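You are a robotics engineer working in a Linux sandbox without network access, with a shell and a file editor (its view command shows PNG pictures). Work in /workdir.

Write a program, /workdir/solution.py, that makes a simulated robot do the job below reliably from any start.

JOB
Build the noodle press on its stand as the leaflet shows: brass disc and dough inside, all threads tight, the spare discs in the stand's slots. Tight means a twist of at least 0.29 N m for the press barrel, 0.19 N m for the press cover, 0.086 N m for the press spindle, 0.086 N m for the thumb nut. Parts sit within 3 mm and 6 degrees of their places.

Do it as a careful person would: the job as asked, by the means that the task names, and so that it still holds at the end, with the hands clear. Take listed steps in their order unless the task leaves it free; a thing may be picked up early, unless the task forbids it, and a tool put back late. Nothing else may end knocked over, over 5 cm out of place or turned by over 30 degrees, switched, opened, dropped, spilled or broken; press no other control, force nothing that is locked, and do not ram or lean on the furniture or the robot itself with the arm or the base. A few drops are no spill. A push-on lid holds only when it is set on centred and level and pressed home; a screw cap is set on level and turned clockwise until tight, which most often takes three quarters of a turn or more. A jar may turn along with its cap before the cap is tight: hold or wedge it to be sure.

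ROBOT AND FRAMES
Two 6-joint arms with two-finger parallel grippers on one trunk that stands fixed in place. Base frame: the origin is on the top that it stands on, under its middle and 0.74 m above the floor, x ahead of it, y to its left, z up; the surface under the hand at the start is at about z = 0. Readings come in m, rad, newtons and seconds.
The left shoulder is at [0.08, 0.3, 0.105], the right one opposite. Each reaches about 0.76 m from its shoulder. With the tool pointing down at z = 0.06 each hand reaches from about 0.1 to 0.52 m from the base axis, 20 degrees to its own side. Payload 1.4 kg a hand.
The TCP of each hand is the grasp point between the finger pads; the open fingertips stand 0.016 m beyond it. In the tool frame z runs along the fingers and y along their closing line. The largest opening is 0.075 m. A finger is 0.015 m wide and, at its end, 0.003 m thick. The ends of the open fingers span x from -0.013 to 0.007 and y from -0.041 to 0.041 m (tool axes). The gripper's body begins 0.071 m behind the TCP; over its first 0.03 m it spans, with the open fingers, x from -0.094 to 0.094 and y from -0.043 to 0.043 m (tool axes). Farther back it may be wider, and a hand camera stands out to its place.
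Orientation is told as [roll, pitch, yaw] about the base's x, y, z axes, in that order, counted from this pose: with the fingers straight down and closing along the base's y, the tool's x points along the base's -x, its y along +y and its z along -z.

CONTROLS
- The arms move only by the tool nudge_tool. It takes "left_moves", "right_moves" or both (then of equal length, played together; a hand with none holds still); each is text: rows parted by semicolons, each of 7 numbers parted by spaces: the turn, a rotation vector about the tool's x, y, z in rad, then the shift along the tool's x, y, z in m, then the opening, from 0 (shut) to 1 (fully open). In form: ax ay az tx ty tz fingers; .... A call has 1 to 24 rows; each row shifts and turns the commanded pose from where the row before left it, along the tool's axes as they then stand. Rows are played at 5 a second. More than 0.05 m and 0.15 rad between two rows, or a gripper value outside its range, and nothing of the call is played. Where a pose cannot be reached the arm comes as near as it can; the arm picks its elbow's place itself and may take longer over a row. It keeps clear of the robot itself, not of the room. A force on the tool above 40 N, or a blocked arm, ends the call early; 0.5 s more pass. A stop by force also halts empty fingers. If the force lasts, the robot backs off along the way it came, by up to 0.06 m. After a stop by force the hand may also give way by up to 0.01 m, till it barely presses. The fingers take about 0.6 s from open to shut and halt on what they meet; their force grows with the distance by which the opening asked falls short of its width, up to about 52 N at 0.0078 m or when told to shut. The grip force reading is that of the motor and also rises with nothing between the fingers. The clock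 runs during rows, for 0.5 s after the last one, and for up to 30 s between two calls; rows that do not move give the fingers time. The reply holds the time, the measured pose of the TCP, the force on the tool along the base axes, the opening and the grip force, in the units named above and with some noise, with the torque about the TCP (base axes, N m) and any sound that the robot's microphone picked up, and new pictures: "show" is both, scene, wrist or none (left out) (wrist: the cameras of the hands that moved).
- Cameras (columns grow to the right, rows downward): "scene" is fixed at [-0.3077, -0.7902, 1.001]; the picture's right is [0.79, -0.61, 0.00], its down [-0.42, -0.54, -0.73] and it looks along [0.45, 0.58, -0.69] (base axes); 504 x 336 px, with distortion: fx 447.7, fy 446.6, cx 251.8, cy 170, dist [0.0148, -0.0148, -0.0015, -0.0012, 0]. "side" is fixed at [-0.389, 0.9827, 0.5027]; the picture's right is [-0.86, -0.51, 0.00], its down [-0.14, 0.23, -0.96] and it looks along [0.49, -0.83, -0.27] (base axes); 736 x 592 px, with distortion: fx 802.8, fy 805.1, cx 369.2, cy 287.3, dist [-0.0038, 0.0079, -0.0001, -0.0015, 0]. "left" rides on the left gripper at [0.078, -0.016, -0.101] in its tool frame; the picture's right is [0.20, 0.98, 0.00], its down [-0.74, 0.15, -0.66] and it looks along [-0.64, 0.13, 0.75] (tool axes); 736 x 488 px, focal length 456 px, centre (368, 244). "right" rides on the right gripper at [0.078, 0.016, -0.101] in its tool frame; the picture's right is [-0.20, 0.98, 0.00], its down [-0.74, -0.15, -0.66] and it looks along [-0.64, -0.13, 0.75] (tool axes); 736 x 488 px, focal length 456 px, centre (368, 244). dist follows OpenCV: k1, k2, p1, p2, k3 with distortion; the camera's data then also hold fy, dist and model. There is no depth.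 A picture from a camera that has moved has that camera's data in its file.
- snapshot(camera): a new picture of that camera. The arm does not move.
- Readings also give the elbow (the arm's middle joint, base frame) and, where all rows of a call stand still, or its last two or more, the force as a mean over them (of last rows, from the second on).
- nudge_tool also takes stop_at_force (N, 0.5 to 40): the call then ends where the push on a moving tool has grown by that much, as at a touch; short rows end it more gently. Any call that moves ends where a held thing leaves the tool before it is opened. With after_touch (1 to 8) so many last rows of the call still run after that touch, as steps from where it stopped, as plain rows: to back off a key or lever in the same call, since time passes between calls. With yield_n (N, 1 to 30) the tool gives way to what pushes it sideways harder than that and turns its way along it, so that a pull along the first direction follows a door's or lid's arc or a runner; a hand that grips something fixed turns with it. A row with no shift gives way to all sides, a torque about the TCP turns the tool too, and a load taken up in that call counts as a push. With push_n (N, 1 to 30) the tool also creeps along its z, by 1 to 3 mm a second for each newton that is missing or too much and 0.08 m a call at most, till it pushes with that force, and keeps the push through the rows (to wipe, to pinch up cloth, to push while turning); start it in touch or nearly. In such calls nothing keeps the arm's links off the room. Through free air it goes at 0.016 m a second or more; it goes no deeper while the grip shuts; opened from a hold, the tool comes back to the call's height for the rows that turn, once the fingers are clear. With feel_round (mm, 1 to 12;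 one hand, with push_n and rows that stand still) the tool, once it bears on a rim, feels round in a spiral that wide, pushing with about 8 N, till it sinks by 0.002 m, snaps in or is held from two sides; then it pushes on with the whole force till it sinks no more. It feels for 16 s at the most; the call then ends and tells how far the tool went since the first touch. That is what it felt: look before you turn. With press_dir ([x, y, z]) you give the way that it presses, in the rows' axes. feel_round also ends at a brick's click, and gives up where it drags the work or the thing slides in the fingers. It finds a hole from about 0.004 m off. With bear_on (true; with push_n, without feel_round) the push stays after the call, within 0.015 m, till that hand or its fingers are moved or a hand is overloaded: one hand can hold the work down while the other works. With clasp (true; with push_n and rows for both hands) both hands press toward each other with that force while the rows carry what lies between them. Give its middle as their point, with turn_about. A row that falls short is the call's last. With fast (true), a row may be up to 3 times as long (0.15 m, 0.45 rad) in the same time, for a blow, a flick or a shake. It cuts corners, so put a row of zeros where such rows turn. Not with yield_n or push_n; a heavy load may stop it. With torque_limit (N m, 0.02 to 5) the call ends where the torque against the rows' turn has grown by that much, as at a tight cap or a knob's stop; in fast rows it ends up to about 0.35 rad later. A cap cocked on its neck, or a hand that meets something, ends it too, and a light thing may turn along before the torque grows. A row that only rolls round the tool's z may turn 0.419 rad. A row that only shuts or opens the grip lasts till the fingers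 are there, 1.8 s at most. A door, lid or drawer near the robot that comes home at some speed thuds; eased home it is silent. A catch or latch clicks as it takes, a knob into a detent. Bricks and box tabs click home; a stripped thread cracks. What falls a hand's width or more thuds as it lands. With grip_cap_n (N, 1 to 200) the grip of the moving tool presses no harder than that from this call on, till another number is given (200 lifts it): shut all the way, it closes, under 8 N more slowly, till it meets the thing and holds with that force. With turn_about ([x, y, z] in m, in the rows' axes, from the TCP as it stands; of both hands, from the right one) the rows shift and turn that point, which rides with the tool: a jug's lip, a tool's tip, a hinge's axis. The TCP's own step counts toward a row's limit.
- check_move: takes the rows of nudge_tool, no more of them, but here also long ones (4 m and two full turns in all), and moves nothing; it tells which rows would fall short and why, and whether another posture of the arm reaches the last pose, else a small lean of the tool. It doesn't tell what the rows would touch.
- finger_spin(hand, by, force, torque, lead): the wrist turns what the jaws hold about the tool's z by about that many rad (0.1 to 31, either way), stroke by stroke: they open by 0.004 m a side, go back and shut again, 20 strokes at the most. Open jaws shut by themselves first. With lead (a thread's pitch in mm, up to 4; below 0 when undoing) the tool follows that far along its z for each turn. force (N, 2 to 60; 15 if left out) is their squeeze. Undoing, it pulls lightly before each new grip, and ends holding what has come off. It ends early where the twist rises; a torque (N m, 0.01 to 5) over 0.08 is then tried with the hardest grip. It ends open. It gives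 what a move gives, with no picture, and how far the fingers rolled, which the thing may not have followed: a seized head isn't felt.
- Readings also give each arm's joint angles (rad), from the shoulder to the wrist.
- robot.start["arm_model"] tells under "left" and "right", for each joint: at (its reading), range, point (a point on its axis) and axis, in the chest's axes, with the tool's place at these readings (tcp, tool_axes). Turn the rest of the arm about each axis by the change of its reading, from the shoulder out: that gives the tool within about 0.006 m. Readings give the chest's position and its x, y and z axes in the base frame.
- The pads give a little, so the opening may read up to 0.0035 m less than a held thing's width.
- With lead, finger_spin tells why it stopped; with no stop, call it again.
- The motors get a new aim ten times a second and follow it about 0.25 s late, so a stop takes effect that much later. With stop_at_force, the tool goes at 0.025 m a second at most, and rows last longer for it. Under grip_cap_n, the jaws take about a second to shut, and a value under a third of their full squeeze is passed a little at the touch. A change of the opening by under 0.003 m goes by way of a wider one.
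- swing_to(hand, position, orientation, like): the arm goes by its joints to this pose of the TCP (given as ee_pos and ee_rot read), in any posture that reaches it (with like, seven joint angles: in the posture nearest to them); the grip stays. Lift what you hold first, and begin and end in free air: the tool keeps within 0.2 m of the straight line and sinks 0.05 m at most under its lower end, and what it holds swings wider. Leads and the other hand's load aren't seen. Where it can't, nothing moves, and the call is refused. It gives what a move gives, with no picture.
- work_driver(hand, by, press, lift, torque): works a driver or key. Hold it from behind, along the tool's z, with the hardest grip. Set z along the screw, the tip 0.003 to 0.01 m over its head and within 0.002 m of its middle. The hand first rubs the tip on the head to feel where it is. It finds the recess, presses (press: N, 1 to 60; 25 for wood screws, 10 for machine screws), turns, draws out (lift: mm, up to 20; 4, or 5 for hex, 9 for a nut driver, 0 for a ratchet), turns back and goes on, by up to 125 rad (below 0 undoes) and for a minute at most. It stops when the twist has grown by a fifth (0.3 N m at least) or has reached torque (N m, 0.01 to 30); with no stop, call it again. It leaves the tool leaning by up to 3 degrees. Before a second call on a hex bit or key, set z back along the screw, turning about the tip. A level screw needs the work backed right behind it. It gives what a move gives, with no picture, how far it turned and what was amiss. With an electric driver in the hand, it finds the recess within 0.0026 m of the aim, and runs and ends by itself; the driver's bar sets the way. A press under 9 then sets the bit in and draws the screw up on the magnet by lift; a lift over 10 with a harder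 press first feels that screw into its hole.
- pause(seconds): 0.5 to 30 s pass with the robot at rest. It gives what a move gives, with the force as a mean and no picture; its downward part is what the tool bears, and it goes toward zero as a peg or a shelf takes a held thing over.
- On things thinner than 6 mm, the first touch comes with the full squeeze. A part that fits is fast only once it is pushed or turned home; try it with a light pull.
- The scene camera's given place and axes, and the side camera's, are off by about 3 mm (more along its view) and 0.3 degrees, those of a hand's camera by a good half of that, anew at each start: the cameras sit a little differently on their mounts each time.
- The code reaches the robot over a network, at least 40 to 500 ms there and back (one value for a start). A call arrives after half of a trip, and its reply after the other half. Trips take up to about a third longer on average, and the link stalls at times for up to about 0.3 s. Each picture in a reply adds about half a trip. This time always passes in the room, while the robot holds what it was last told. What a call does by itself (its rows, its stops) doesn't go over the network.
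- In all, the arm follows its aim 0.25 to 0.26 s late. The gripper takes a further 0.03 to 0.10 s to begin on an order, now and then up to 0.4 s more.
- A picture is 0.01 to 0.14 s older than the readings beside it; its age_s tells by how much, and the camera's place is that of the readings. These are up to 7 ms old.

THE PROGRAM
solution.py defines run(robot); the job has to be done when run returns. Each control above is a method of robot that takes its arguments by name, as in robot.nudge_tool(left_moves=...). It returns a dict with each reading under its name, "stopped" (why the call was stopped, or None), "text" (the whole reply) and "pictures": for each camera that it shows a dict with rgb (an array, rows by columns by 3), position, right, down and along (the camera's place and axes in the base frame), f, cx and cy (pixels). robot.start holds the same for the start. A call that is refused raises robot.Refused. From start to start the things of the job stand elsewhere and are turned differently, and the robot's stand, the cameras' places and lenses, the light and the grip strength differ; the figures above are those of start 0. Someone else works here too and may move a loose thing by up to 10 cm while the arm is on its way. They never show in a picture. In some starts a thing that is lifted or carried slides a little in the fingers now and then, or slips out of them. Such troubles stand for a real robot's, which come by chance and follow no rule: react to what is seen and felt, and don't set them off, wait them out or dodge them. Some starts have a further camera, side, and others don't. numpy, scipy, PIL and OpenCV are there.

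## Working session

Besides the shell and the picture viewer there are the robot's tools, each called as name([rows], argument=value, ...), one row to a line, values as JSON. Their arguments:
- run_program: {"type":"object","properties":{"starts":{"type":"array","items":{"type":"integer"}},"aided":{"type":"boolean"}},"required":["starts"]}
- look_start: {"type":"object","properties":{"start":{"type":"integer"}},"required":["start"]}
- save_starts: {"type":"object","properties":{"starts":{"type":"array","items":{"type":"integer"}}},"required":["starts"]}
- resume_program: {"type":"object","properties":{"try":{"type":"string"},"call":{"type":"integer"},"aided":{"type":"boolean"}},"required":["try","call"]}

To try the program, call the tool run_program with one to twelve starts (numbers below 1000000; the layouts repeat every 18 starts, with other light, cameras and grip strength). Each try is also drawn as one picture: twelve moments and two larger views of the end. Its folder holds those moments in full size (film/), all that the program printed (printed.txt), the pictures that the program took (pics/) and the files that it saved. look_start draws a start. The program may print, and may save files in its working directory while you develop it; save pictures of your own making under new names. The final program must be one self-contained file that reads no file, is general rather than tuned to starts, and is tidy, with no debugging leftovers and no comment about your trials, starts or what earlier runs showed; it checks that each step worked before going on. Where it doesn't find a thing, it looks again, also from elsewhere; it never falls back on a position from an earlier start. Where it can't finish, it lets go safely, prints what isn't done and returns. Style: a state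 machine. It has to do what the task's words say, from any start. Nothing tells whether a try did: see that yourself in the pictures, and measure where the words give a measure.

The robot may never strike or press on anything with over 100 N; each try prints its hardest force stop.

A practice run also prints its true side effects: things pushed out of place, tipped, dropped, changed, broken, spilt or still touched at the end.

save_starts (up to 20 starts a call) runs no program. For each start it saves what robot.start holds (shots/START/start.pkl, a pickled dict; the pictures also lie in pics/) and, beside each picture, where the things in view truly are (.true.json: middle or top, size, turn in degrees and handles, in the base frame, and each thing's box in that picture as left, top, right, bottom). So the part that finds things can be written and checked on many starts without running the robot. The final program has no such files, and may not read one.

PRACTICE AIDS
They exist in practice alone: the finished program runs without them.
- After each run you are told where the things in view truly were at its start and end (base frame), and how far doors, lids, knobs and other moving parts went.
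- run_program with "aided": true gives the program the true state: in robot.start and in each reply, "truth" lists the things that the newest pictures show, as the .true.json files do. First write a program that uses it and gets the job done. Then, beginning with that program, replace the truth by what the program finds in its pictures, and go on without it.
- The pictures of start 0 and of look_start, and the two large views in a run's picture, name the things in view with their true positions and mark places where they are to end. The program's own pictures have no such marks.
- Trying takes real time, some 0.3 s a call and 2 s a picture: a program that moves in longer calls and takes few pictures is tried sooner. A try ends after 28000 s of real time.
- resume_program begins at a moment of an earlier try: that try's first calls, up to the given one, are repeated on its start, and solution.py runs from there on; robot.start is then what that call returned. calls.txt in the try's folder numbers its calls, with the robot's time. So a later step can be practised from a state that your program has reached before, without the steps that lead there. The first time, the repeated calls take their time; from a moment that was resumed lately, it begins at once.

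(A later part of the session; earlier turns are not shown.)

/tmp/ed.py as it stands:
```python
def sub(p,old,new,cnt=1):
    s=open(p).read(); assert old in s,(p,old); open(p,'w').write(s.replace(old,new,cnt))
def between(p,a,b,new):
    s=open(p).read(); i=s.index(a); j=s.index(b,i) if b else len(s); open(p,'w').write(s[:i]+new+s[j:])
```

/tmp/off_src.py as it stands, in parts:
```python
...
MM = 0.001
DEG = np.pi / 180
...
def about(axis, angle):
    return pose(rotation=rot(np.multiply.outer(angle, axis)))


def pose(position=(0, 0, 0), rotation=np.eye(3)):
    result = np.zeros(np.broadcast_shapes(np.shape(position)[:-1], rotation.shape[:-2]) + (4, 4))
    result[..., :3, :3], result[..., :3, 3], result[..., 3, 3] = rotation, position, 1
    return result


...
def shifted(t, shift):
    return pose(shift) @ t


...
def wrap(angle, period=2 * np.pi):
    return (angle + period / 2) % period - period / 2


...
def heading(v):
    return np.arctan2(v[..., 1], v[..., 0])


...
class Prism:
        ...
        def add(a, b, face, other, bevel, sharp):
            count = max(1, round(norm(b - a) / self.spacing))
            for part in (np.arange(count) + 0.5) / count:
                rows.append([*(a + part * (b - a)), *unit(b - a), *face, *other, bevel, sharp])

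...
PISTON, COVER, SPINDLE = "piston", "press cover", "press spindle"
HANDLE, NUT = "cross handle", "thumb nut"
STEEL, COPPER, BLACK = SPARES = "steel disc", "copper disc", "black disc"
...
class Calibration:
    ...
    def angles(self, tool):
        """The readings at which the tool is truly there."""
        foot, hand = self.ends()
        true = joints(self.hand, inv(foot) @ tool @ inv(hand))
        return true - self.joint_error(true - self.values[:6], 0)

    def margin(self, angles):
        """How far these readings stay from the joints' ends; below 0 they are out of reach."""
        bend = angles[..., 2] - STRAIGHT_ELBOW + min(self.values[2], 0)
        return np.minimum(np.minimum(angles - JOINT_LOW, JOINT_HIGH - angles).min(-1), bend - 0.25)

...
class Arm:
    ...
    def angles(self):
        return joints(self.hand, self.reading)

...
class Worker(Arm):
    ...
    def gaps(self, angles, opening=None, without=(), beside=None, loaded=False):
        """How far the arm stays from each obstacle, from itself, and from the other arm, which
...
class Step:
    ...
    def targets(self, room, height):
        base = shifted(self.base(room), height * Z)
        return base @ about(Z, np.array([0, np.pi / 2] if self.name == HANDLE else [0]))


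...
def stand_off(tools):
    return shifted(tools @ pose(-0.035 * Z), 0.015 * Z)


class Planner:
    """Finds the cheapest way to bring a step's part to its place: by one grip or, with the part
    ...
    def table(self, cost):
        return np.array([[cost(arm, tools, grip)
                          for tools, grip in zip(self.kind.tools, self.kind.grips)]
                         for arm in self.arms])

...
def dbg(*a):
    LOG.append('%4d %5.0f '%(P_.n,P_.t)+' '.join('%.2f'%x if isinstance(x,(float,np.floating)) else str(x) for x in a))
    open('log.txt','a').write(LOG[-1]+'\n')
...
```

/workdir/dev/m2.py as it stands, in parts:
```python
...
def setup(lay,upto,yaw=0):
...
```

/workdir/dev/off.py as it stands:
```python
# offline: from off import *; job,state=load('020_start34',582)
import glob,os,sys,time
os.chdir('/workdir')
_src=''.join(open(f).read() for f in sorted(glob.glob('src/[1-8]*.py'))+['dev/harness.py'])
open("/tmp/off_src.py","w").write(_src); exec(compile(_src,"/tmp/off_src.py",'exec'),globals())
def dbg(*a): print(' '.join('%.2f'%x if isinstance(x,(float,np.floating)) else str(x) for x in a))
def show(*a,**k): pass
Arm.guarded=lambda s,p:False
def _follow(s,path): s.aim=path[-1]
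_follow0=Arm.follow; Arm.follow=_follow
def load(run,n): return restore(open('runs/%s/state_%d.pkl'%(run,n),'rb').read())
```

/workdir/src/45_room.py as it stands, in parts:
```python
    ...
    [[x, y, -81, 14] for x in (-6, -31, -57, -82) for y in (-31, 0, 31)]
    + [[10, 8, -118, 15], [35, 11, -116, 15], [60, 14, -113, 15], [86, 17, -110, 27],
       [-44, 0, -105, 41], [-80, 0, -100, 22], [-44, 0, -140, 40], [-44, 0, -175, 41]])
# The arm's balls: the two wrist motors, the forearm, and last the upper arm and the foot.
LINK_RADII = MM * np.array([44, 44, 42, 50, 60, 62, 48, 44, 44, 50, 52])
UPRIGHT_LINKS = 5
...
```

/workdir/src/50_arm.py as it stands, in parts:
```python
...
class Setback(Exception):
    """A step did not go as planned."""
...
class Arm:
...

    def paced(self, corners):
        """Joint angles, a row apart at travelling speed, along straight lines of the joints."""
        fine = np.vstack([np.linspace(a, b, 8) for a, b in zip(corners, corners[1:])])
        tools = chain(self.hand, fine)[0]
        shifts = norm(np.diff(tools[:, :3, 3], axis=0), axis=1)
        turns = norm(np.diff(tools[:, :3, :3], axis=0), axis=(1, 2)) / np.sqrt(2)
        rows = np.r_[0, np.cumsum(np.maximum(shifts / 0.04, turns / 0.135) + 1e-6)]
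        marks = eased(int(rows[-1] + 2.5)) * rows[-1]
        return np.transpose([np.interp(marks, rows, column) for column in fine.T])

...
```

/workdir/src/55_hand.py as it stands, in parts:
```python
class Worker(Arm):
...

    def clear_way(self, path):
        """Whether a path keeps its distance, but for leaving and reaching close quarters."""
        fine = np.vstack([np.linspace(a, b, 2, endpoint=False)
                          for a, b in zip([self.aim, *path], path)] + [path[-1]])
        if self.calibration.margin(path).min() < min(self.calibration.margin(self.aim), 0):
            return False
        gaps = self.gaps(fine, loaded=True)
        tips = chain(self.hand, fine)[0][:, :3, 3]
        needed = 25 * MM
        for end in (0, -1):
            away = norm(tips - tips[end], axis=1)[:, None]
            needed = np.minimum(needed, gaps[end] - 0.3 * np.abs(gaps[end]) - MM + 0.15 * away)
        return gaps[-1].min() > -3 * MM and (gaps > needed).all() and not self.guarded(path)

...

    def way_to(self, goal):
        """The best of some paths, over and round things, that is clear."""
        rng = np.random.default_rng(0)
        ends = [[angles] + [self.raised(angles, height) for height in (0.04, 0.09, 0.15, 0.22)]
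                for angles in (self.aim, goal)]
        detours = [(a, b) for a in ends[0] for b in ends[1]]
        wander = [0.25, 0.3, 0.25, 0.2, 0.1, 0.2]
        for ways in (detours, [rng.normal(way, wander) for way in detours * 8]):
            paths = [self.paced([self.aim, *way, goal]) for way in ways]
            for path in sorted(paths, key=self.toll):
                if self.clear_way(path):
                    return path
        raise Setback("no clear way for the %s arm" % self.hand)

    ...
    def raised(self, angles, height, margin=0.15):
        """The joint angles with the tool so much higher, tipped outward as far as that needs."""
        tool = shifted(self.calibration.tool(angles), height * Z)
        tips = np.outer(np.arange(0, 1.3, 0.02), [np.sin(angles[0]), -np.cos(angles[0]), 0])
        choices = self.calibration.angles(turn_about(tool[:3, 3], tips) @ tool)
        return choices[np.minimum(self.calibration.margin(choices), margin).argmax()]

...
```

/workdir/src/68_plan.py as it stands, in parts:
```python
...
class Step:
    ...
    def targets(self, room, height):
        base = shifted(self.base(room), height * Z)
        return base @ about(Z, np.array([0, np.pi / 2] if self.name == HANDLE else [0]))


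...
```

```bash
cd /workdir; cat src/65_eyes.py; cat dev/mock.py dev/m2.py dev/m3.py
```

```text
# Reach, bearing, height, pitch and yaw of the poses from which each hand sees all of its side.
SURVEY = [(0.22, -35, 0.165, 0, 0), (0.2, -60, 0.165, 0, 0), (0.33, -45, 0.17, 25, 0),
          (0.33, -65, 0.15, 5, 60), (0.36, -70, 0.16, 10, 0), (0.22, -30, 0.165, 0, -50),
          (0.16, -15, 0.16, 0, 0), (0.22, 20, 0.165, 0, -50), (0.22, 45, 0.165, 0, -100),
          (0.35, -10, 0.17, 15, -60), (0.3, 0, 0.155, 0, 0), (0.22, -5, 0.165, 0, 50)]
GROUND = [tile for tile in grid(0.56, TILE) + [0.04, 0.04, 0]
          if tile[0] > 0.1 and abs(tile[1]) < 0.55
          and min(norm((tile - shoulder(hand))[:2]) for hand in SIDE) < 0.53]
SURELY, LIKELY = 0.38, 0.27  # how well the pictures have to show a part that is sought


class Eyes:
    """What both hands' cameras tell about the room, the hands themselves and their loads."""

    def __init__(self, room, arms):
        self.room, self.arms = room, arms

    def loads(self):
        return [(KINDS[arm.load].pinched, arm.tool @ arm.held) for arm in self.arms if arm.load]

    def besides(self, things):
        """All else, which may hide these things."""
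        return self.loads() + [other for other in self.room.things()
                               if not any(other[1] is place for _, place in things)]

    def aligned(self, view, things, doubt, pivot):
        """The view with its camera placed by these things, and the doubt that remains."""
        fit = Fit([view], Group(things), np.eye(4), doubt, (7, 4, 2), self.besides(things), pivot)
        dbg("  aligned", fit.score, fit.count, twist_between(np.eye(4), fit.place, pivot) / U)
        view = copy(view)
        view.camera = inv(fit.place) @ view.camera
        return view, inv(fit.information + inv(doubt))

    def from_parent(self, view, step):
        return self.aligned(view, [step.bearer(self.room)], spread(2, 0.2), step.entry(self.room))

    def look(self, arm):
        """Takes a picture, and learns from the board and the press where the hand truly is."""
        view, things = arm.look(), [(BOARD, self.room.board)] + self.room.press()
        doubt, pivot = arm.calibration.doubt(arm.angles, arm.lean), arm.tool[:3, 3]
        others, landmarks = self.besides(things), Group(things)
        if np.sqrt(np.trace(doubt[3:, 3:])) > 0.7 * DEG:
            fit = search([view], landmarks, np.eye(4), 0.6 * doubt, pivot, others, 6, 6000)
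        else:
            fit = Fit([view], landmarks, np.eye(4), 2 * doubt, (5, 3, 2), others, pivot)
        dbg("cal", arm.hand, fit.score, fit.count, twist_between(arm.tool, inv(fit.place) @ arm.tool) / U)
        if fit.score > 0.4 and fit.count > 60:
            arm.calibration.learn(arm.angles, arm.lean, inv(fit.place) @ arm.tool, fit.information)
        view.camera = arm.tool @ arm.mount
        return view

    def survey(self):
        """Pictures of all the ground in reach."""
        views = []
        for arm in self.arms:
            arm.other.park()
            arm.opening, taken = 0, []
            for where in SURVEY:
                if arm.travel_to_best([arm.polar(*where)], [0]):
                    taken.append((self.look(arm), arm.angles, arm.lean))
            for view, angles, lean in taken:
                view.camera = arm.calibration.tool(angles, lean) @ arm.mount
                views.append(view)
        leaflet, rate = find_leaflet(views, self.room.board)
        dbg("leaflet", rate, (inv(self.room.board) @ leaflet)[:3, 3])
        if rate > 0.15:
            self.room.leaflets = [leaflet]
        return views

    def look_around(self, spot):
        """Pictures of the ground round a spot, from three sides."""
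        arm = min(self.arms, key=lambda arm: norm(spot - shoulder(arm.hand)))
        arm.other.park()
        arm.opening = 0
        return [self.look(arm) for yaws in ((-80, -60, -40), (-15, 0, 15), (40, 60, 80))
                if arm.view_from(spot, (0.27, 0.3, 0.33), (-8, 0, 8, 16, 25), yaws, slant=27)]

    def find(self, name, views, near=None):
        """Seeks a part in these pictures. Tells how well they show it, and its pose."""
        tiles = [tile for tile in GROUND if near is None or norm((tile - near)[:2]) < 0.16]
        known = [(FIXTURES, self.room.board)] + self.room.things([name])[1:]
        rate, place = sighting([view.without(known) for view in views], self.room, name, tiles)
        dbg("find", name, rate, place is not None and (apply(place, KINDS[name].middle) / MM, tilt(place) / DEG))
        return rate, place

    def seek(self, name, views):
        """Finds a part in pictures of all the ground, with a closer look if they leave a doubt."""
        rate, place = self.find(name, views)
        if place is not None and rate < SURELY:
            rate, place = self.find(name, self.look_around(place[:3, 3]) + views)
        if rate > LIKELY:
            self.room.put(name, place)

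    def seek_lost(self):
        """Looks for each lost part where it last was, and then everywhere."""
        for name, spot in list(self.room.lost.items()):
            if spot is not None:
                rate, place = self.find(name, self.look_around(spot), spot)
                if rate > SURELY:
                    self.room.put(name, place)
        views = self.survey() if self.room.lost else []
        for name in list(self.room.lost):
            self.seek(name, views)

    def refit(self, name, view, shift_mm, turn_deg):
        """Measures a part anew from near by; it counts as lost if it isn't there."""
        room, place, middle = self.room, self.room.places[name], self.room.middle(name)
        fit = search([view], KINDS[name].shape, place, spread(shift_mm, turn_deg), middle,
                     room.things([name]))
        dbg("refit", name, fit.score, fit.count, twist_between(place, fit.place, middle) / U)
        show("refit", [view], [(KINDS[name].shape, fit.place)])
        if fit.count > 30 and fit.score < 0.3:
            room.lose(name, middle)
            raise Setback("the %s isn't where it was" % name)
        room.put(name, fit.place)

    def see_load(self, arm, view):
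        """Measures how a part sits between the fingers, and tells how well it shows."""
        guess = arm.tool @ arm.held
        slide = spread([1.5, 1, 1.5], [1, 2.5, 1], arm.tool)
        fit = search([view], KINDS[arm.load].pinched, guess, slide, apply(arm.tool, PAD),
                     self.room.things())
        dbg("in hand", fit.score, fit.count, twist_between(arm.held, inv(arm.tool) @ fit.place, PAD) / U, "width", arm.width / MM)
        show("held", [view], [(KINDS[arm.load].pinched, fit.place)])
        arm.held = inv(arm.tool) @ fit.place
        return fit.score

    def track_stand(self, views):
        """Measures where the stand has slid to on the board."""
        room, centre = self.room, self.room.stand[:3, 3]
        views = [self.aligned(view, [(BOARD, room.board)], spread(1, 0.2), view.eye)[0]
                 for view in views]
        fit = search(views, Group(room.press()), np.eye(4), spread([2, 2, 0.3], [0.01, 0.01, 1]),
                     centre, self.besides(room.press()))
        slide = twist_between(np.eye(4), fit.place, centre) * [1, 1, 0, 0, 0, 1]
        dbg("stand", fit.score, fit.count, slide / U, "was", (inv(room.board) @ room.stand)[:2, 3] / MM)
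        tell("press stand")
        if fit.score > 0.3 and (norm(slide[:2]) > 1.5 * MM or abs(slide[5]) > 0.7 * DEG):
            room.move_stand(twisted(np.eye(4), slide, centre))

    def sight(self, arm, step, views):
        """The move from where the held part is thought to be to where these pictures show it,
        each measured from the part's parent."""
        room, guess, mouth = self.room, arm.tool @ arm.held, step.entry(self.room)
        prior, total, pull = spread(1.6, 0.6), 0, 0
        for view in views:
            view, doubt = self.from_parent(view, step)
            fit = search([view], step.kind.pinched, guess, prior, mouth, room.things())
            weight = inv(doubt + inv(fit.information + inv(3 * prior)) + spread(0.3, 0.5))
            total, pull = total + weight, pull + weight @ twist_between(guess, fit.place, mouth)
            dbg("  sight", fit.score, fit.count, twist_between(guess, fit.place, mouth) / U)
            show("sight", [view], [(step.kind.pinched, fit.place), step.bearer(room)])
        dbg("sighted", np.linalg.solve(total, pull) / U, "+-", np.sqrt(np.diag(inv(total))) / U)
        return twisted(np.eye(4), np.linalg.solve(total, pull), mouth)

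    def locate(self, step, views, guesses):
        """Where a part sits on the press, from the best of some guesses."""
        views = [self.from_parent(view, step)[0] for view in views]
        fits = [Fit(views, step.kind.shape, guess, spread(1.5, 1.5), (6, 4, 2),
                    self.room.things([step.name]), apply(guess, step.kind.middle))
                for guess in guesses]
        fit = max(fits, key=lambda fit: (fit.score - 0.2) * fit.count)
        dbg("locate", step.name, fit.score, fit.count, (fit.place - step.base(self.room))[:3, 3] / MM, fit.place[:2, 2] / DEG, "yaw", heading(fit.place[:3, 0]) / DEG, np.array([f.score for f in fits]), [f.count for f in fits])
        show("locate", views, [(step.kind.shape, fit.place)] + self.room.press()[-1:])
        tell(step.name)
        return fit

    def seated(self, step, views, seat):
        """Whether a part sits in its place; of one in the barrel, that nothing sticks out."""
        if step.name == BRASS:
            return holes_in_place(self.from_parent(views[0], step)[0], apply(seat, 2 * MM * Z)) >= 27
        fit = self.locate(step, views, [seat])
        if step.name in (DOUGH, PISTON):
            rises = np.linspace(10 * MM - 2 * step.kind.middle[2], 0, 5) + step.mouth - step.seat
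            return self.locate(step, views, shifted(seat, np.outer(rises, Z))).merit < 0.36
        miss = twist_between(seat, fit.place, apply(seat, step.kind.middle))
        dbg("seated", miss / U)
        return fit.score > 0.24 and norm(miss[:3]) < 3.5 * MM and norm(miss[3:]) < 6 * DEG

    def square_views(self, arm, top):
        return [self.look(arm) for yaws in ((-45, -35, -25), (-10, 0, 10), (25, 35, 45))
                if arm.view_from(top, (0.12, 0.14, 0.17, 0.2), (20, 27, 35, 45), yaws, slant=21)]

    def see_square(self, arm):
        """Measures which way the spindle's square points."""
        place = self.room.places[SPINDLE]
        top = apply(place, SQUARE.high * Z)
        rest = [(Shape(*(prism for prism in KINDS[SPINDLE].shape.prisms if prism is not SQUARE)),
                 place)]
        views = [self.aligned(view, rest, spread(2, 0.2), top)[0]
                 for view in self.square_views(arm, top)]
        keep("square", views, place)
        fits = [Fit(views, Shape(SQUARE), turned, spread(0.1, [0.01, 0.01, 1.5]), (2,), rest, top)
                for turned in place @ about(Z, np.arange(0, 90, 3) * DEG)]
        fit = max(fits, key=lambda fit: fit.merit)
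        dbg("square", wrap(heading(fit.place[:3, 0]), np.pi / 2) / DEG, fit.merit, (100 * np.array([f.merit for f in fits])).astype(int))
        show("square", views, [(Shape(SQUARE), fit.place)] + rest, 0.02)
        tell(SPINDLE)
        if fit.merit < 0.15:
            raise Setback("the spindle's square isn't in sight")
        self.room.put(SPINDLE, pose(place[:3, 3]) @ about(Z, heading(fit.place[:3, 0])))
# dry run of the whole state machine with a kinematic robot and no vision: mock.py "layouts" seed
import off,sys
from off import *
sys.path.insert(0,'/workdir'); import tools_truth
Arm.send=off._send; Arm.follow=off._follow0
from leaflets import LEAFLETS
def leaflet(lay,board):
    x,y,a=LEAFLETS.get(lay,(board[0,3]+0.26,board[1,3],-90)); return [pose([x,y,0])@about(Z,(a+90)*DEG)@pose([-0.104,0,0])@LEAFLET_LEAN]
class Fake:
    class Refused(Exception): pass
    def __init__(s):
        s.start=pickle.load(open('shots/0/start.pkl','rb')); s.r=dict(s.start); s.t=0; s.n=0; s.job=None
    def nudge_tool(s,grip_cap_n=None,fast=False,torque_limit=None,**m):
        (k,rows),=m.items(); h=k.split('_')[0]; arm=[a for a in s.job.arms if a.hand==h][0]; job=s.job
        rows=rows.split(';'); assert len(rows)<=24; s.t+=0.2*len(rows)+0.8; s.n+=1
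        t=chain(h,arm.aim)[0]; s.r=dict(s.r); s.r[h+'_ee_pos']=t[:3,3]; s.r[h+'_ee_rot']=Rotation.from_matrix(t[:3,:3]@FINGERS_DOWN).as_euler('xyz')
        s.r[h+'_grip_width']=arm.opening or (job.grip.width if job.grip else 0); s.r[h+'_torque']=[0,0,1]; s.r['text']=''
        s.r['stopped']='torque' if torque_limit and job.placed and job.turns>(job.step.let_go-job.step.seat)/job.step.thread.lead-0.3 else None
        return s.r
def dry(lay,seed,verbose=False):
    rng=np.random.default_rng(seed*100+lay); T={t['name']:t for t in tools_truth.truth(lay)}; out=[]
    board=pose(np.array(T[BRASS]['centre'])*[1,1,0]-[.01,.165,0]); R=Fake(); job=R.job=Job(R)
    def log(*a):
        if verbose: print(*a)
        if a[0]=='grasp': out.append('%s%d/%.0f'%(a[1][0],a[5],a[7]))
        if a[0]=='stroke' and isinstance(a[2],str): out.append('S%s%d,%d/%.0f'%(a[2][0],a[4],a[5],a[1]))
        if a[0]=='SETBACK': out.append('!!'+str(a[1]))
    off.dbg=log; off.tell=off.keep=lambda *a:0
    def mark(j,st):
        if st.__name__=='find' and not j.setbacks: out.append('|'+j.step.name.split()[-1][:3])
    off.mark=mark; off.print=lambda *a:0
    job.room=Room(board); job.eyes=E=Eyes(job.room,job.arms)
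    for a in job.arms: a.room=job.room; a.calibration.values[:6]=rng.normal(0,0.025,6); a.aim=a.solve(a.parked); a.send([a.aim])
    def seek():
        job.room.leaflets=leaflet(lay,board)
        for n in list(job.room.lost):
            t=T[n]; job.room.put(n,pose(t['centre'])@about(Z,t['yaw']*DEG)@about(X,t['tilt']*DEG)@pose(-KINDS[n].middle))
    def square(arm):
        place=job.room.places[SPINDLE]; top=apply(place,SQUARE.high*Z)
        out.append('sq%d'%len(E.square_views(arm,top))); job.room.put(SPINDLE,place@about(Z,rng.uniform(0,1.57)))
    w=job.watch
    def watch(tools,sides):
        v=w(tools,sides)
        if len(v)<len(sides): out.append('W%d'%len(v))
        return v
    job.watch=watch
    E.seek_lost=seek; E.look=E.refit=E.track_stand=lambda *a:None; E.see_load=E.seated=lambda *a:1; E.sight=lambda *a:np.eye(4); E.see_square=square
    E.locate=lambda st,v,g:type('F',(),dict(place=g[0],score=.5,merit=.5))
    t=time.time(); job.run(job.choose_step)
    print(lay,len(job.room.mounted),' '.join(out),'%.0fs cpu%.0f'%(R.t,time.time()-t),flush=True)
if __name__=='__main__':
    for lay in eval(sys.argv[1]): dry(lay,int(sys.argv[2]),len(sys.argv)>3)
from mock import *
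def setup(lay,upto,yaw=0):
    T={t['name']:t for t in tools_truth.truth(lay)}
    board=pose(np.array(T[BRASS]['centre'])*[1,1,0]-[.01,.165,0]); R=Fake(); job=R.job=Job(R); room=job.room=Room(board)
    for a in job.arms: a.room=room; a.aim=a.solve(a.parked); a.send([a.aim])
    room.leaflets=leaflet(lay,board)
    for n in list(room.lost): t=T[n]; room.put(n,pose(t['centre'])@about(Z,t['yaw']*DEG)@about(X,t['tilt']*DEG)@pose(-KINDS[n].middle))
    for st in STEPS:
        if st.name==upto: break
        room.put(st.name,shifted(st.base(room),st.seat*Z)@about(Z,yaw*DEG*(st.name==HANDLE))); room.mounted.append(st.name)
    job.step=st; return job
def why(arm,tool,opening,without):
    room=arm.room; names=['board','stand']+[n for n in room.places if n not in without]+['leaflet']*len(room.leaflets)+['pole','platter','table','self','guard','other']
    a=arm.calibration.angles(tool); g=arm.gaps(a,opening,without)
    return 'm%.2f '%arm.calibration.margin(a)+' '.join('%s %.0f'%(names[i][-9:],g[i]*1e3) for i in np.argsort(g)[:3])
if __name__=='__main__':
  for lay in (1,):
    for yaw in (0,20,45,65,90,110):
        job=setup(lay,STEEL,yaw); arm=job.arms[1]; st=job.step; o=[]
        for t in st.targets(job.room,st.let_go)[0]@st.kind.tools[0]:
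            p=np.arctan2(t[0,2],-t[2,2])/DEG
            if t[1,1]>0 and 42<p<62: o.append('%2.0f: %s'%(p,why(arm,t,8*MM,[STEEL])))
        print(lay,yaw,' | '.join(sorted(o)))
from m2 import *
for lay,name in ((17,DOUGH),(9,NUT),(3,NUT)):
    job=setup(lay,name); k=KINDS[name]; pl=job.room.places[name]; print(lay,name,pl[:3,3],job.room.board[:3,3])
    for arm in job.arms:
        r=[]
        for gi,g in enumerate(k.grips):
            T=pl@k.tools[gi]; a=arm.calibration.angles(T); m=arm.calibration.margin(a); gp=arm.gaps(a,g.opening,[name]).min(1)
            i=np.minimum(m*0.05,gp).argmax(); r.append((min(m[i]*.05,gp[i]),gi,why(arm,T[i],g.opening,[name])))
        print(arm.hand,*['%d: %s |'%x[1:] for x in sorted(r)[::-1][:3]])
```

```bash
cd /workdir/dev; export OMP_NUM_THREADS=1 OPENBLAS_NUM_THREADS=1; cat ed.py; cat off.py; cat > m4.py <<'E'
from m2 import *
for lay in (10,14,1):
    for yaw in (0,20,45,135,160):
        job=setup(lay,STEEL,yaw); st=job.step
        if yaw==0: print(lay,job.room.board[:2,3])
        for arm in job.arms:
            o=[]
            for t in st.targets(job.room,st.let_go)[0]@st.kind.tools[0]:
                p=np.arctan2(t[0,2],-t[2,2])/DEG
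                a=arm.calibration.angles(np.array([t,shifted(t,0.031*Z)])); m=arm.calibration.margin(a).min()
                if m>0.03 and abs(p)<90: o.append('%d%s:%.0f'%(round(p),'' if t[1,1]>0 else "'",arm.gaps(a,8*MM,[STEEL]).min()*1e3))
            print('  ',yaw,arm.hand,' '.join(o))
    for arm in job.arms:
        o=[]
        for t in job.room.places[STEEL]@st.kind.tools[0]:
            p=np.arctan2(t[0,2],-t[2,2])/DEG
            a=arm.calibration.angles(np.array([t,stand_off(t)])); m=arm.calibration.margin(a).min()
            if m>0.03 and abs(p)<90: o.append('%d%s:%.0f'%(round(p),'' if t[1,1]>0 else "'",arm.gaps(a,18*MM,[STEEL]).min()*1e3))
        print('  take',arm.hand,' '.join(o))
E
python3 m4.py | cut -c1-260
```

```text
def sub(p,old,new,cnt=1):
    s=open(p).read(); assert old in s,(p,old); open(p,'w').write(s.replace(old,new,cnt))
def between(p,a,b,new):
    s=open(p).read(); i=s.index(a); j=s.index(b,i) if b else len(s); open(p,'w').write(s[:i]+new+s[j:])
# offline: from off import *; job,state=load('020_start34',582)
import glob,os,sys,time
os.chdir('/workdir')
_src=''.join(open(f).read() for f in sorted(glob.glob('src/[1-8]*.py'))+['dev/harness.py'])
open("/tmp/off_src.py","w").write(_src); exec(compile(_src,"/tmp/off_src.py",'exec'),globals())
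def dbg(*a): print(' '.join('%.2f'%x if isinstance(x,(float,np.floating)) else str(x) for x in a))
def show(*a,**k): pass
Arm.guarded=lambda s,p:False
def _follow(s,path): s.aim=path[-1]
_follow0=Arm.follow; Arm.follow=_follow
def load(run,n): return restore(open('runs/%s/state_%d.pkl'%(run,n),'rb').read())
10 [ 0.34 -0.15]
   0 left 40':-19 45':-4 50':-2 60:-40 65:-27 70:-14 75:-27 80:-28 85:-40 90:-52
   0 right -5:8 0:7 5:7 10:8 15:10 20:10 25:9 30:9 35:10 40:9 45:12 50:10 55:3 60:-1 65:-12 70:-25 75:-27 80:-28
   20 left 40':-19 45':-4 50':-5 60:-40 65:-27 70:-14 75:-27 80:-28 85:-40 90:-52
   20 right -5:6 0:7 5:7 10:8 15:7 20:6 25:5 30:-1 35:-6 40:-6 45:-8 50:-9 55:-4 60:-6 65:-12 70:-25 75:-27 80:-28
   45 left 40':-19 45':-24 50':-15 60:-40 65:-27 70:-14 75:-27 80:-28 85:-40 90:-52
   45 right -5:-1 0:-3 5:2 10:-1 15:-1 20:-10 25:-20 30:-20 35:-22 40:-15 45:-14 50:-10 55:-11 60:-10 65:-12 70:-25 75:-27 80:-28
   135 left 40':-19 45':-4 50':-2 60:-40 65:-27 70:-14 75:-27 80:-28 85:-40 90:-52
   135 right -5:-10 0:-17 5:-24 10:-17 15:-14 20:-13 25:-10 30:-9 35:-7 40:1 45:8 50:10 55:3 60:-1 65:-12 70:-25 75:-27 80:-28
   160 left 40':-19 45':-4 50':-2 60:-40 65:-27 70:-14 75:-27 80:-28 85:-40 90:-52
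   160 right -5:-7 0:-3 5:-4 10:-3 15:-7 20:-5 25:-0 30:4 35:8 40:9 45:12 50:10 55:3 60:-1 65:-12 70:-25 75:-27 80:-28
  take left 25':-3 30':-13 35':-22 40':-33 45':-39 50':-43 55':-46 60':-50 65':-53 70':-54 75':-53 80':-52 40:-27 45:-12 50:-7 55:-18 60:-27 65:-37 70:-40 75:-43 80:-54
  take right 35':-6 40':-11 45':-18 50':-24 55':-28 60':-30 65':-30 70':-35 75':-44 80':-52 85':-76 -20:-31 -15:-23 -10:-25 -5:-24 0:-16 5:-9 10:-2 15:4 20:10 25:14 30:14 35:13 40:12 45:11 50:11 55:5 60:-5 65:-15 70:-28 75:-41
14 [ 0.34 -0.05]
   0 left 25:11 30:10 35:10 40:9 45:12 50:11 55:10 60:5 65:-6 70:-14 75:-27 80:-28 85:-40 90:-52
   0 right 0:7 5:5 10:8 15:9 20:2 25:-2 30:-1 35:3 40:9 45:7 50:4 55:3 60:-1 65:-12 70:-25 75:-27 80:-28 85:-40
   20 left 25:5 30:-1 35:-6 40:-6 45:-8 50:-9 55:-4 60:-6 65:-6 70:-14 75:-27 80:-28 85:-40 90:-52
   20 right 0:7 5:7 10:8 15:7 20:2 25:-2 30:-1 35:-6 40:-6 45:-8 50:-9 55:-4 60:-6 65:-12 70:-25 75:-27 80:-28 85:-40
   45 left 25:-20 30:-20 35:-22 40:-15 45:-14 50:-10 55:-11 60:-10 65:-8 70:-14 75:-27 80:-28 85:-40 90:-52
   45 right 0:-3 5:2 10:-1 15:-1 20:-10 25:-20 30:-20 35:-22 40:-15 45:-14 50:-10 55:-11 60:-10 65:-12 70:-25 75:-27 80:-28 85:-40
   135 left 25:-10 30:-9 35:-7 40:1 45:8 50:11 55:10 60:5 65:-6 70:-14 75:-27 80:-28 85:-40 90:-52
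   135 right 0:-17 5:-24 10:-17 15:-14 20:-13 25:-10 30:-9 35:-7 40:1 45:8 50:10 55:3 60:-1 65:-12 70:-25 75:-27 80:-28 85:-40
   160 left 25:-0 30:4 35:8 40:9 45:12 50:11 55:10 60:5 65:-6 70:-14 75:-27 80:-28 85:-40 90:-52
   160 right 0:-3 5:-4 10:-3 15:-7 20:-5 25:-2 30:-1 35:3 40:9 45:12 50:10 55:3 60:-1 65:-12 70:-25 75:-27 80:-28 85:-40
  take left 0':12 5':14 10':14 15':14 20':14 25':14 30':13 35':12 40':10 45':-4 50':-17 55':-23 60':-34 65':-45 70':-50 75':-53 80':-52 85':-61 -5':7 5:14 10:14 15:14 20:14 25:14 30:14 35:13 40:12 45:11 50:11 55:10 60:-1 65:-15 70:-28 75:-41 80:-54
  take right 15':14 20':14 25':14 30':13 35':12 40':2 45':-12 50':-25 55':-35 60':-42 65':-46 70':-48 75':-54 80':-52 85':-71 -15:-36 -10:-37 -5:-31 0:-25 5:-18 10:-11 15:-4 20:13 25:14 30:14 35:13 40:12 45:11 50:11 55:10 60:-1 65:-15 70:-28 75:-41
1 [0.34 0.05]
   0 left 10:8 15:10 20:10 25:11 30:10 35:10 40:9 45:12 50:11 55:10 60:5 65:-6 70:-14 75:-27 80:-28 85:-40 90:-52
   0 right 10:5 15:0 20:-7 25:-9 30:-7 35:-1 40:3 45:-1 50:3 55:3 60:-1 65:-12 70:-25 75:-27 80:-28 85:-40 90:-52
   20 left 10:8 15:7 20:6 25:5 30:-1 35:-6 40:-6 45:-8 50:-9 55:-4 60:-6 65:-6 70:-14 75:-27 80:-28 85:-40 90:-52
   20 right 10:8 15:0 20:-7 25:-9 30:-7 35:-6 40:-6 45:-8 50:-9 55:-4 60:-6 65:-12 70:-25 75:-27 80:-28 85:-40 90:-52
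   45 left 10:-1 15:-1 20:-10 25:-20 30:-20 35:-22 40:-15 45:-14 50:-10 55:-11 60:-10 65:-8 70:-14 75:-27 80:-28 85:-40 90:-52
   45 right 10:-1 15:-1 20:-10 25:-20 30:-20 35:-22 40:-15 45:-14 50:-10 55:-11 60:-10 65:-12 70:-25 75:-27 80:-28 85:-40 90:-52
   135 left 10:-17 15:-14 20:-13 25:-10 30:-9 35:-7 40:1 45:8 50:11 55:10 60:5 65:-6 70:-14 75:-27 80:-28 85:-40 90:-52
   135 right 10:-17 15:-14 20:-13 25:-10 30:-9 35:-7 40:1 45:8 50:10 55:3 60:-1 65:-12 70:-25 75:-27 80:-28 85:-40 90:-52
   160 left 10:-3 15:-7 20:-5 25:-0 30:4 35:8 40:9 45:12 50:11 55:10 60:5 65:-6 70:-14 75:-27 80:-28 85:-40 90:-52
   160 right 10:-3 15:-7 20:-7 25:-9 30:-7 35:-1 40:9 45:11 50:10 55:3 60:-1 65:-12 70:-25 75:-27 80:-28 85:-40 90:-52
  take left 5':14 10':14 15':14 20':14 25':14 30':13 35':9 40':-4 45':-16 50':-26 55':-34 60':-42 65':-49 70':-54 75':-55 80':-54 85':-67 -10:-3 -5:3 0:10 5:14 10:14 15:14 20:14 25:14 30:14 35:13 40:12 45:11 50:7 55:4 60:-11 65:-18 70:-28 75:-41 80:-54
  take right 0':14 5':14 10':14 15':14 20':14 25':14 30':13 35':9 40':-4 45':-16 50':-26 55':-34 60':-41 65':-45 70':-48 75':-50 80':-52 85':-65 -5:-36 0:-29 5:-21 10:-14 15:3 20:14 25:14 30:14 35:13 40:12 45:11 50:11 55:9 60:-4 65:-15 70:-28 75:-41 80:-54
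```

```bash
cd /workdir/dev; export OMP_NUM_THREADS=1 OPENBLAS_NUM_THREADS=1; python3 - <<'E'
from ed import *
sub('../src/45_room.py',"[86, 17, -110, 27],\n       [-44, 0, -105, 41], [-80, 0, -100, 22], [-44, 0, -140, 40], [-44, 0, -175, 41]])","[86, 17, -110, 24],\n       [-44, 0, -105, 38], [-80, 0, -100, 22], [-44, 0, -140, 37], [-44, 0, -175, 38]])")
sub('../src/45_room.py',"np.array([44, 44, 42, 50","np.array([41, 44, 42, 50")
E
cat > m4.py <<'E'
from m2 import *
seen=set()
for lay in range(18):
    job=setup(lay,HANDLE); key=tuple(job.room.board[:2,3].round(2))
    if key in seen: continue
    seen.add(key); o=[];o2=[]
    for yaw in range(0,180,15):
        job=setup(lay,HANDLE); job.room.places[SPINDLE]=job.room.places[SPINDLE]@about(Z,yaw*DEG)
        p=Planner(job.room,job.arms,job.step); t=p.table(p.giving); n=t.shape[-1]//2
        o.append('%3.0f/%-3.0f'%tuple(t[...,:n].min((1,2))))
        job=setup(lay,STEEL,yaw); p=Planner(job.room,job.arms,job.step); o2.append('%3.0f/%-3.0f'%tuple(p.onward.min(1)))
    print(lay,key); print(' H',' '.join(o)); print(' S',' '.join(o2))
E
python3 m4.py | cut -c1-200; grep -h "steel disc\|copper disc\|black disc" ../runs/01[5-9]_*/log.txt 2>/dev/null | grep TRUE | tail -8 | cut -c1-200
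```

```text
0 (np.float64(0.29), np.float64(-0.1))
 H   1/1   inf/1   inf/1   inf/1   inf/1     1/1     1/1     1/inf   1/inf   1/inf   1/inf   1/1  
 S   1/1     1/1     2/1     7/2   inf/inf inf/inf   1/3     1/1     0/1     0/0     0/0     0/0  
1 (np.float64(0.34), np.float64(0.05))
 H   1/1     1/1     2/1   inf/1   inf/1   inf/1     1/1     1/1     1/inf   1/inf   1/inf   1/inf
 S   0/1     1/1     1/2     2/3   inf/inf inf/inf   1/3     1/1     0/1     0/0     0/0     0/1  
2 (np.float64(0.34), np.float64(-0.05))
 H   1/1     2/1   inf/1   inf/1   inf/1     1/1     1/1     1/2     1/inf   1/inf   1/inf   1/1  
 S   0/1     1/1     4/1   inf/3   inf/inf inf/inf   1/3     1/1     0/1     0/0     0/0     0/0  
3 (np.float64(0.29), np.float64(0.0))
 H   1/1     1/1   inf/1   inf/1   inf/1     1/1     1/1     1/1     1/inf   1/inf   1/inf   1/2  
 S   0/1     1/1     1/1     2/3   inf/inf inf/inf   1/3     1/1     0/1     0/0     0/0     0/1  
5 (np.float64(0.34), np.float64(0.0))
 H   1/1     1/1   inf/1   inf/1   inf/1     2/1     1/1     1/1     1/inf   1/inf   1/inf   1/2  
 S   0/1     1/1     2/1     3/3   inf/inf inf/inf   1/3     1/1     0/1     0/0     0/0     0/0  
8 (np.float64(0.34), np.float64(-0.15))
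 H inf/1   inf/1   inf/1   inf/1   inf/1   inf/1     1/2     1/inf   1/inf   1/inf   1/1     1/1  
 S   4/0     5/1   inf/1   inf/2   inf/inf inf/inf   6/2     4/1     4/1     4/0     4/0     4/0  
13 (np.float64(0.34), np.float64(-0.1))
 H   1/1   inf/1   inf/1   inf/1   inf/1     1/1     1/1     1/inf   1/inf   1/inf   1/2     1/1  
 S   3/0     5/1     5/1   inf/2   inf/inf inf/inf   4/2     3/1     3/1     3/0     3/0     3/0  
```

```bash
cd /workdir/dev; export OMP_NUM_THREADS=1 OPENBLAS_NUM_THREADS=1; python3 - <<'E'
from ed import *
sub('../src/68_plan.py','''        base = shifted(self.base(room), height * Z)
        return base @ about(Z, np.array([0, np.pi / 2] if self.name == HANDLE else [0]))
''','''        """The part's poses at this height. The handle mustn't bar the way to the slots."""
        base = shifted(self.base(room), height * Z)
        if self.name != HANDLE:
            return base[None]
        places = base @ about(Z, np.array([0, np.pi / 2]))
        bearings = heading((inv(room.stand) @ places)[:, :3, 0])
        return places[np.abs(wrap(bearings - 66 * DEG, np.pi)) > 28 * DEG]
''')
p='../src/55_hand.py'
sub(p,'''    def clear_way(self, path):
        """Whether a path keeps its distance, but for leaving and reaching close quarters."""''','''    def clear_way(self, path, berth):
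        """Whether a path keeps this distance, but for leaving and reaching close quarters."""''')
sub(p,'''        needed = 25 * MM
''','''        needed = berth
''')
sub(p,"- MM + 0.15 * away)","- MM + 6 * berth * away)")
between(p,'''        ends = [[angles] + [self.raised''','''        raise Setback("no clear way''','''        detours = [(a, b) for a in self.retreats(self.aim) for b in self.retreats(goal)]
        wandering = rng.normal(detours * 4, [0.25, 0.3, 0.25, 0.2, 0.1, 0.2])
        for berth in (25 * MM, 9 * MM):
            for ways in (detours, wandering):
                paths = [self.paced([self.aim, *way, goal], berth / 0.025) for way in ways]
                for path in sorted(paths, key=self.toll):
                    if self.clear_way(path, berth):
                        dbg("way", berth / MM, ways is wandering, len(path))
                        return path
''')
sub(p,'''    def way_to(self, goal):''','''    def retreats(self, angles):
        """These joint angles, and some that draw the tool up or back from there."""
        tool = self.calibration.tool(angles)
        back = self.calibration.angles(shifted(tool @ pose(-0.07 * Z), 0.01 * Z))
        return [angles, self.raised(back, 0),
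                *(self.raised(angles, height) for height in (0.04, 0.09, 0.15, 0.22))]

    def way_to(self, goal):''')
p='../src/50_arm.py'
sub(p,"def paced(self, corners):","def paced(self, corners, speed=1.0):")
sub(p,"np.maximum(shifts / 0.04, turns / 0.135) + 1e-6)]","np.maximum(shifts / 0.04, turns / 0.135) / speed + 1e-6)]")
sub('mock.py',"        if a[0]=='SETBACK'","        if a[0]=='way' and (a[1]<20 or a[2]): out.append('w%d%s'%(a[1],'~'*a[2]))\n        if a[0]=='SETBACK'")
E
(python3 mock.py "[1,3,5,7,9,11,13,15,17]" 0 > /tmp/m1.txt 2>&1 & python3 mock.py "[0,2,4,6,8,10,12,14,16]" 0 > /tmp/m0.txt 2>&1; wait); cat /tmp/m0.txt /tmp/m1.txt | cut -c1-520
```

```text
Still running in the background as job /tmp/bash_jobs.1000/2da19766f753 (pid 22181).
```

```bash
sleep 45; cat /tmp/m0.txt /tmp/m1.txt | cut -c1-420
```

```text
0 12 |rin l15/1 |dis r15/1 |bar l22/0 Sr22,140/2 |rol r22/1 |pis l29/1 |cov l41/4 W1 Sr29,119/2 |spi r37/0 Sl59,110/3 w25~ |han sq3 r0/7 l45/3 W1 |nut r8/5 r37/1 Sr59,110/3 |dis r19/1 w9~ |dis r14/1 w9~ w25~ w9~ w25~ |dis r19/0 w25~ w25~ w25~ 1220s cpu64
2 12 |rin l11/2 |dis l15/1 |bar l22/0 Sr29,119/2 |rol r30/3 w25~ |pis l29/1 |cov l29/1 w9~ Sr37,119/2 |spi r37/0 Sr59,119/2 w25~ |han sq3 r15/7 l45/3 |nut r37/1 Sr59,119/3 |dis r14/1 w25~ |dis r19/1 w25~ w9~ |dis r19/0 w9~ w25~ 1168s cpu51
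4 12 |rin l22/1 |dis l15/1 |bar l22/0 Sr37,140/2 |rol r37/1 |pis l29/1 |cov r7/2 Sr29,119/2 |spi r37/0 Sr59,119/2 w25~ |han sq3 r15/7 l45/2 |nut r37/2 Sr59,119/3 |dis r14/1 w25~ |dis r19/1 w25~ w9~ |dis r19/0 w9~ w25~ 1159s cpu52
6 12 |rin l8/2 |dis l15/1 |bar l36/4 w25~ Sl22,130/2 w25~ |rol r37/1 |pis l10/1 |cov r29/1 Sl29,130/2 w25~ |spi r45/0 Sl52,110/3 |han sq3 r8/7 l37/2 |nut l37/1 Sl52,110/3 |dis l14/1 w25~ w9 |dis l19/1 w9~ |dis r24/1 w25~ w25~ w25~ w9~ 1187s cpu63
8 12 |rin l16/1 w25~ w9 |dis r15/1 w25~ |bar l21/1 w25~ Sr8,160/2 |rol r45/1 |pis r22/1 |cov r14/1 Sr22,140/2 |spi r29/0 Sr59,119/3 |han sq3 r37/1 |nut r37/1 Sr51,110/3 |dis r24/1 w25~ |dis r19/0 w25~ w9~ |dis r24/0 w25~ 1123s cpu43
10 12 |rin r0/2 |dis r15/1 |bar r15/0 Sr22,140/2 |rol r22/1 |pis r30/1 |cov r22/1 Sr29,119/2 |spi r37/0 Sr59,110/3 w9 |han sq3 r15/8 l51/3 W1 |nut r37/1 Sr51,110/3 |dis r14/1 |dis r19/0 w9 w25~ |dis r24/0 w25~ 1151s cpu46
12 12 |rin r15/1 |dis l9/1 |bar l30/1 w25~ w9~ Sl22,130/2 |rol l22/1 |pis l22/1 |cov r15/2 Sl30,130/2 |spi r37/0 Sr59,119/2 |han sq3 r9/6 w25~ l37/2 w25~ |nut l37/3 Sr59,119/3 |dis l14/1 w25~ w25~ |dis l14/1 w25~ w25~ |dis r14/1 w25~ w25~ 1186s cpu52
14 12 |rin r22/1 |dis l15/1 |bar l26/1 W1 Sr29,119/2 |rol r30/1 |pis l29/1 |cov r22/2 Sr37,119/2 |spi r37/0 Sr59,119/3 w25~ |han sq3 r15/7 l45/3 |nut l45/2 Sr59,119/3 |dis r19/1 w25~ |dis r19/1 w25~ w9 w25~ |dis r19/0 w25~ 1149s cpu43
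16 12 |rin r8/1 |dis r15/1 |bar l29/0 w9~ Sr29,130/2 |rol r29/1 |pis r22/1 |cov r22/1 Sr37,130/2 w25~ |spi r37/0 Sr51,110/3 w25~ |han sq3 r15/7 r45/3 |nut r37/1 Sr51,110/3 |dis r24/1 w25~ w9~ |dis r19/0 w9~ w25~ w9 |dis r19/0 w9 w25~ 1197s cpu68
1 12 |rin l14/2 |dis l15/1 |bar l22/0 Sl29,130/2 w25~ |rol l29/1 |pis r37/1 |cov l22/1 w25~ w25~ Sl37,130/2 |spi r45/0 Sl52,110/3 |han sq3 r45/2 |nut r45/1 W1 Sl59,110/3 |dis l19/2 w9~ |dis l19/1 w25~ w9~ |dis r19/1 w25~ w25~ w9~ w9~ 1154s cpu50
3 12 |rin r7/1 |dis l4/2 |bar l15/0 Sr30,140/2 |rol r30/1 |pis l22/1 |cov r22/2 Sr37,140/2 |spi r29/0 Sr59,119/2 |han sq3 r9/6 w25~ l37/2 w25~ |nut l45/3 w25~ Sr51,119/3 |dis l14/1 |dis r14/1 w9 |dis r14/1 w25~ w25~ 1160s cpu43
5 12 |rin r45/2 |dis l15/1 |bar l30/1 W1 Sl37,140/2 w25~ |rol r29/1 |pis l29/1 |cov r22/2 Sr45,130/2 |spi r37/0 Sl59,119/2 w25~ |han sq3 r15/7 l37/3 |nut l37/1 Sr51,110/3 |dis l14/1 w25~ w25~ |dis r19/1 w25~ |dis r19/0 w25~ 1154s cpu41
7 12 |rin l10/1 w25~ |dis l15/1 |bar r51/1 w9~ Sr29,119/2 w25~ |rol l29/1 |pis l29/1 |cov r12/1 Sr37,119/2 |spi r37/0 Sr59,119/2 w25~ |han sq3 r15/7 r37/2 |nut r36/1 Sr59,119/3 |dis r19/1 w9~ w25~ |dis r19/1 w25~ w25~ |dis r24/0 w25~ w25~ 1152s cpu57
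9 8 |rin r37/1 |dis r15/1 |bar l22/0 Sr22,140/2 |rol r22/1 |pis l29/1 |cov r21/2 Sr29,140/2 |spi r37/0 Sl59,110/3 w25~ |han sq3 r0/7 r45/3 |nut !!no hand can take the thumb nut !!no hand can take the thumb nut !!no hand can take the thumb nut !!no hand can take the thumb nut !!no hand can take the thumb nut !!no hand can take the thumb nut !!no hand can take the thumb nut !!no hand can take the thumb nut !!no hand ca
11 12 |rin r15/2 |dis l15/1 |bar l22/0 Sl45,130/2 w25~ |rol r30/1 |pis r37/1 w25~ |cov r22/1 Sr37,119/2 |spi r37/0 Sl59,110/3 w25~ |han sq3 r15/7 l45/3 |nut l45/1 Sr59,119/3 |dis r19/1 w25~ |dis r19/1 w25~ |dis r19/0 1151s cpu42
13 12 |rin l22/1 |dis r15/1 |bar r15/0 Sr22,130/2 |rol r22/1 |pis r29/1 |cov r21/2 Sr29,130/2 w25~ |spi r37/0 Sr51,110/2 w25~ |han sq3 r29/3 |nut r37/2 Sr51,110/3 |dis r19/1 w9~ |dis r24/0 w25~ w9~ |dis r19/0 w9 w25~ 1145s cpu43
15 12 |rin r22/2 |dis r15/1 |bar r15/0 Sr8,160/2 |rol r22/2 |pis r37/1 |cov r19/4 Sr22,140/2 |spi r29/0 Sr59,119/3 |han sq3 r37/1 |nut r37/1 Sr51,110/3 |dis r24/1 w25~ |dis r19/0 w25~ w9~ |dis r24/0 w25~ 1105s cpu34
17 12 |rin l21/1 |dis r15/1 |bar r15/0 Sr22,130/2 |rol l37/1 |pis l29/1 |cov r22/1 Sr29,130/2 w25~ |spi r37/0 Sr51,110/3 w25~ |han sq3 r15/7 r45/3 |nut r9/2 Sr51,110/3 |dis r19/1 w25~ w9~ |dis r19/0 w9~ w25~ w9 |dis r19/0 w9 w25~ 1195s cpu62
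```

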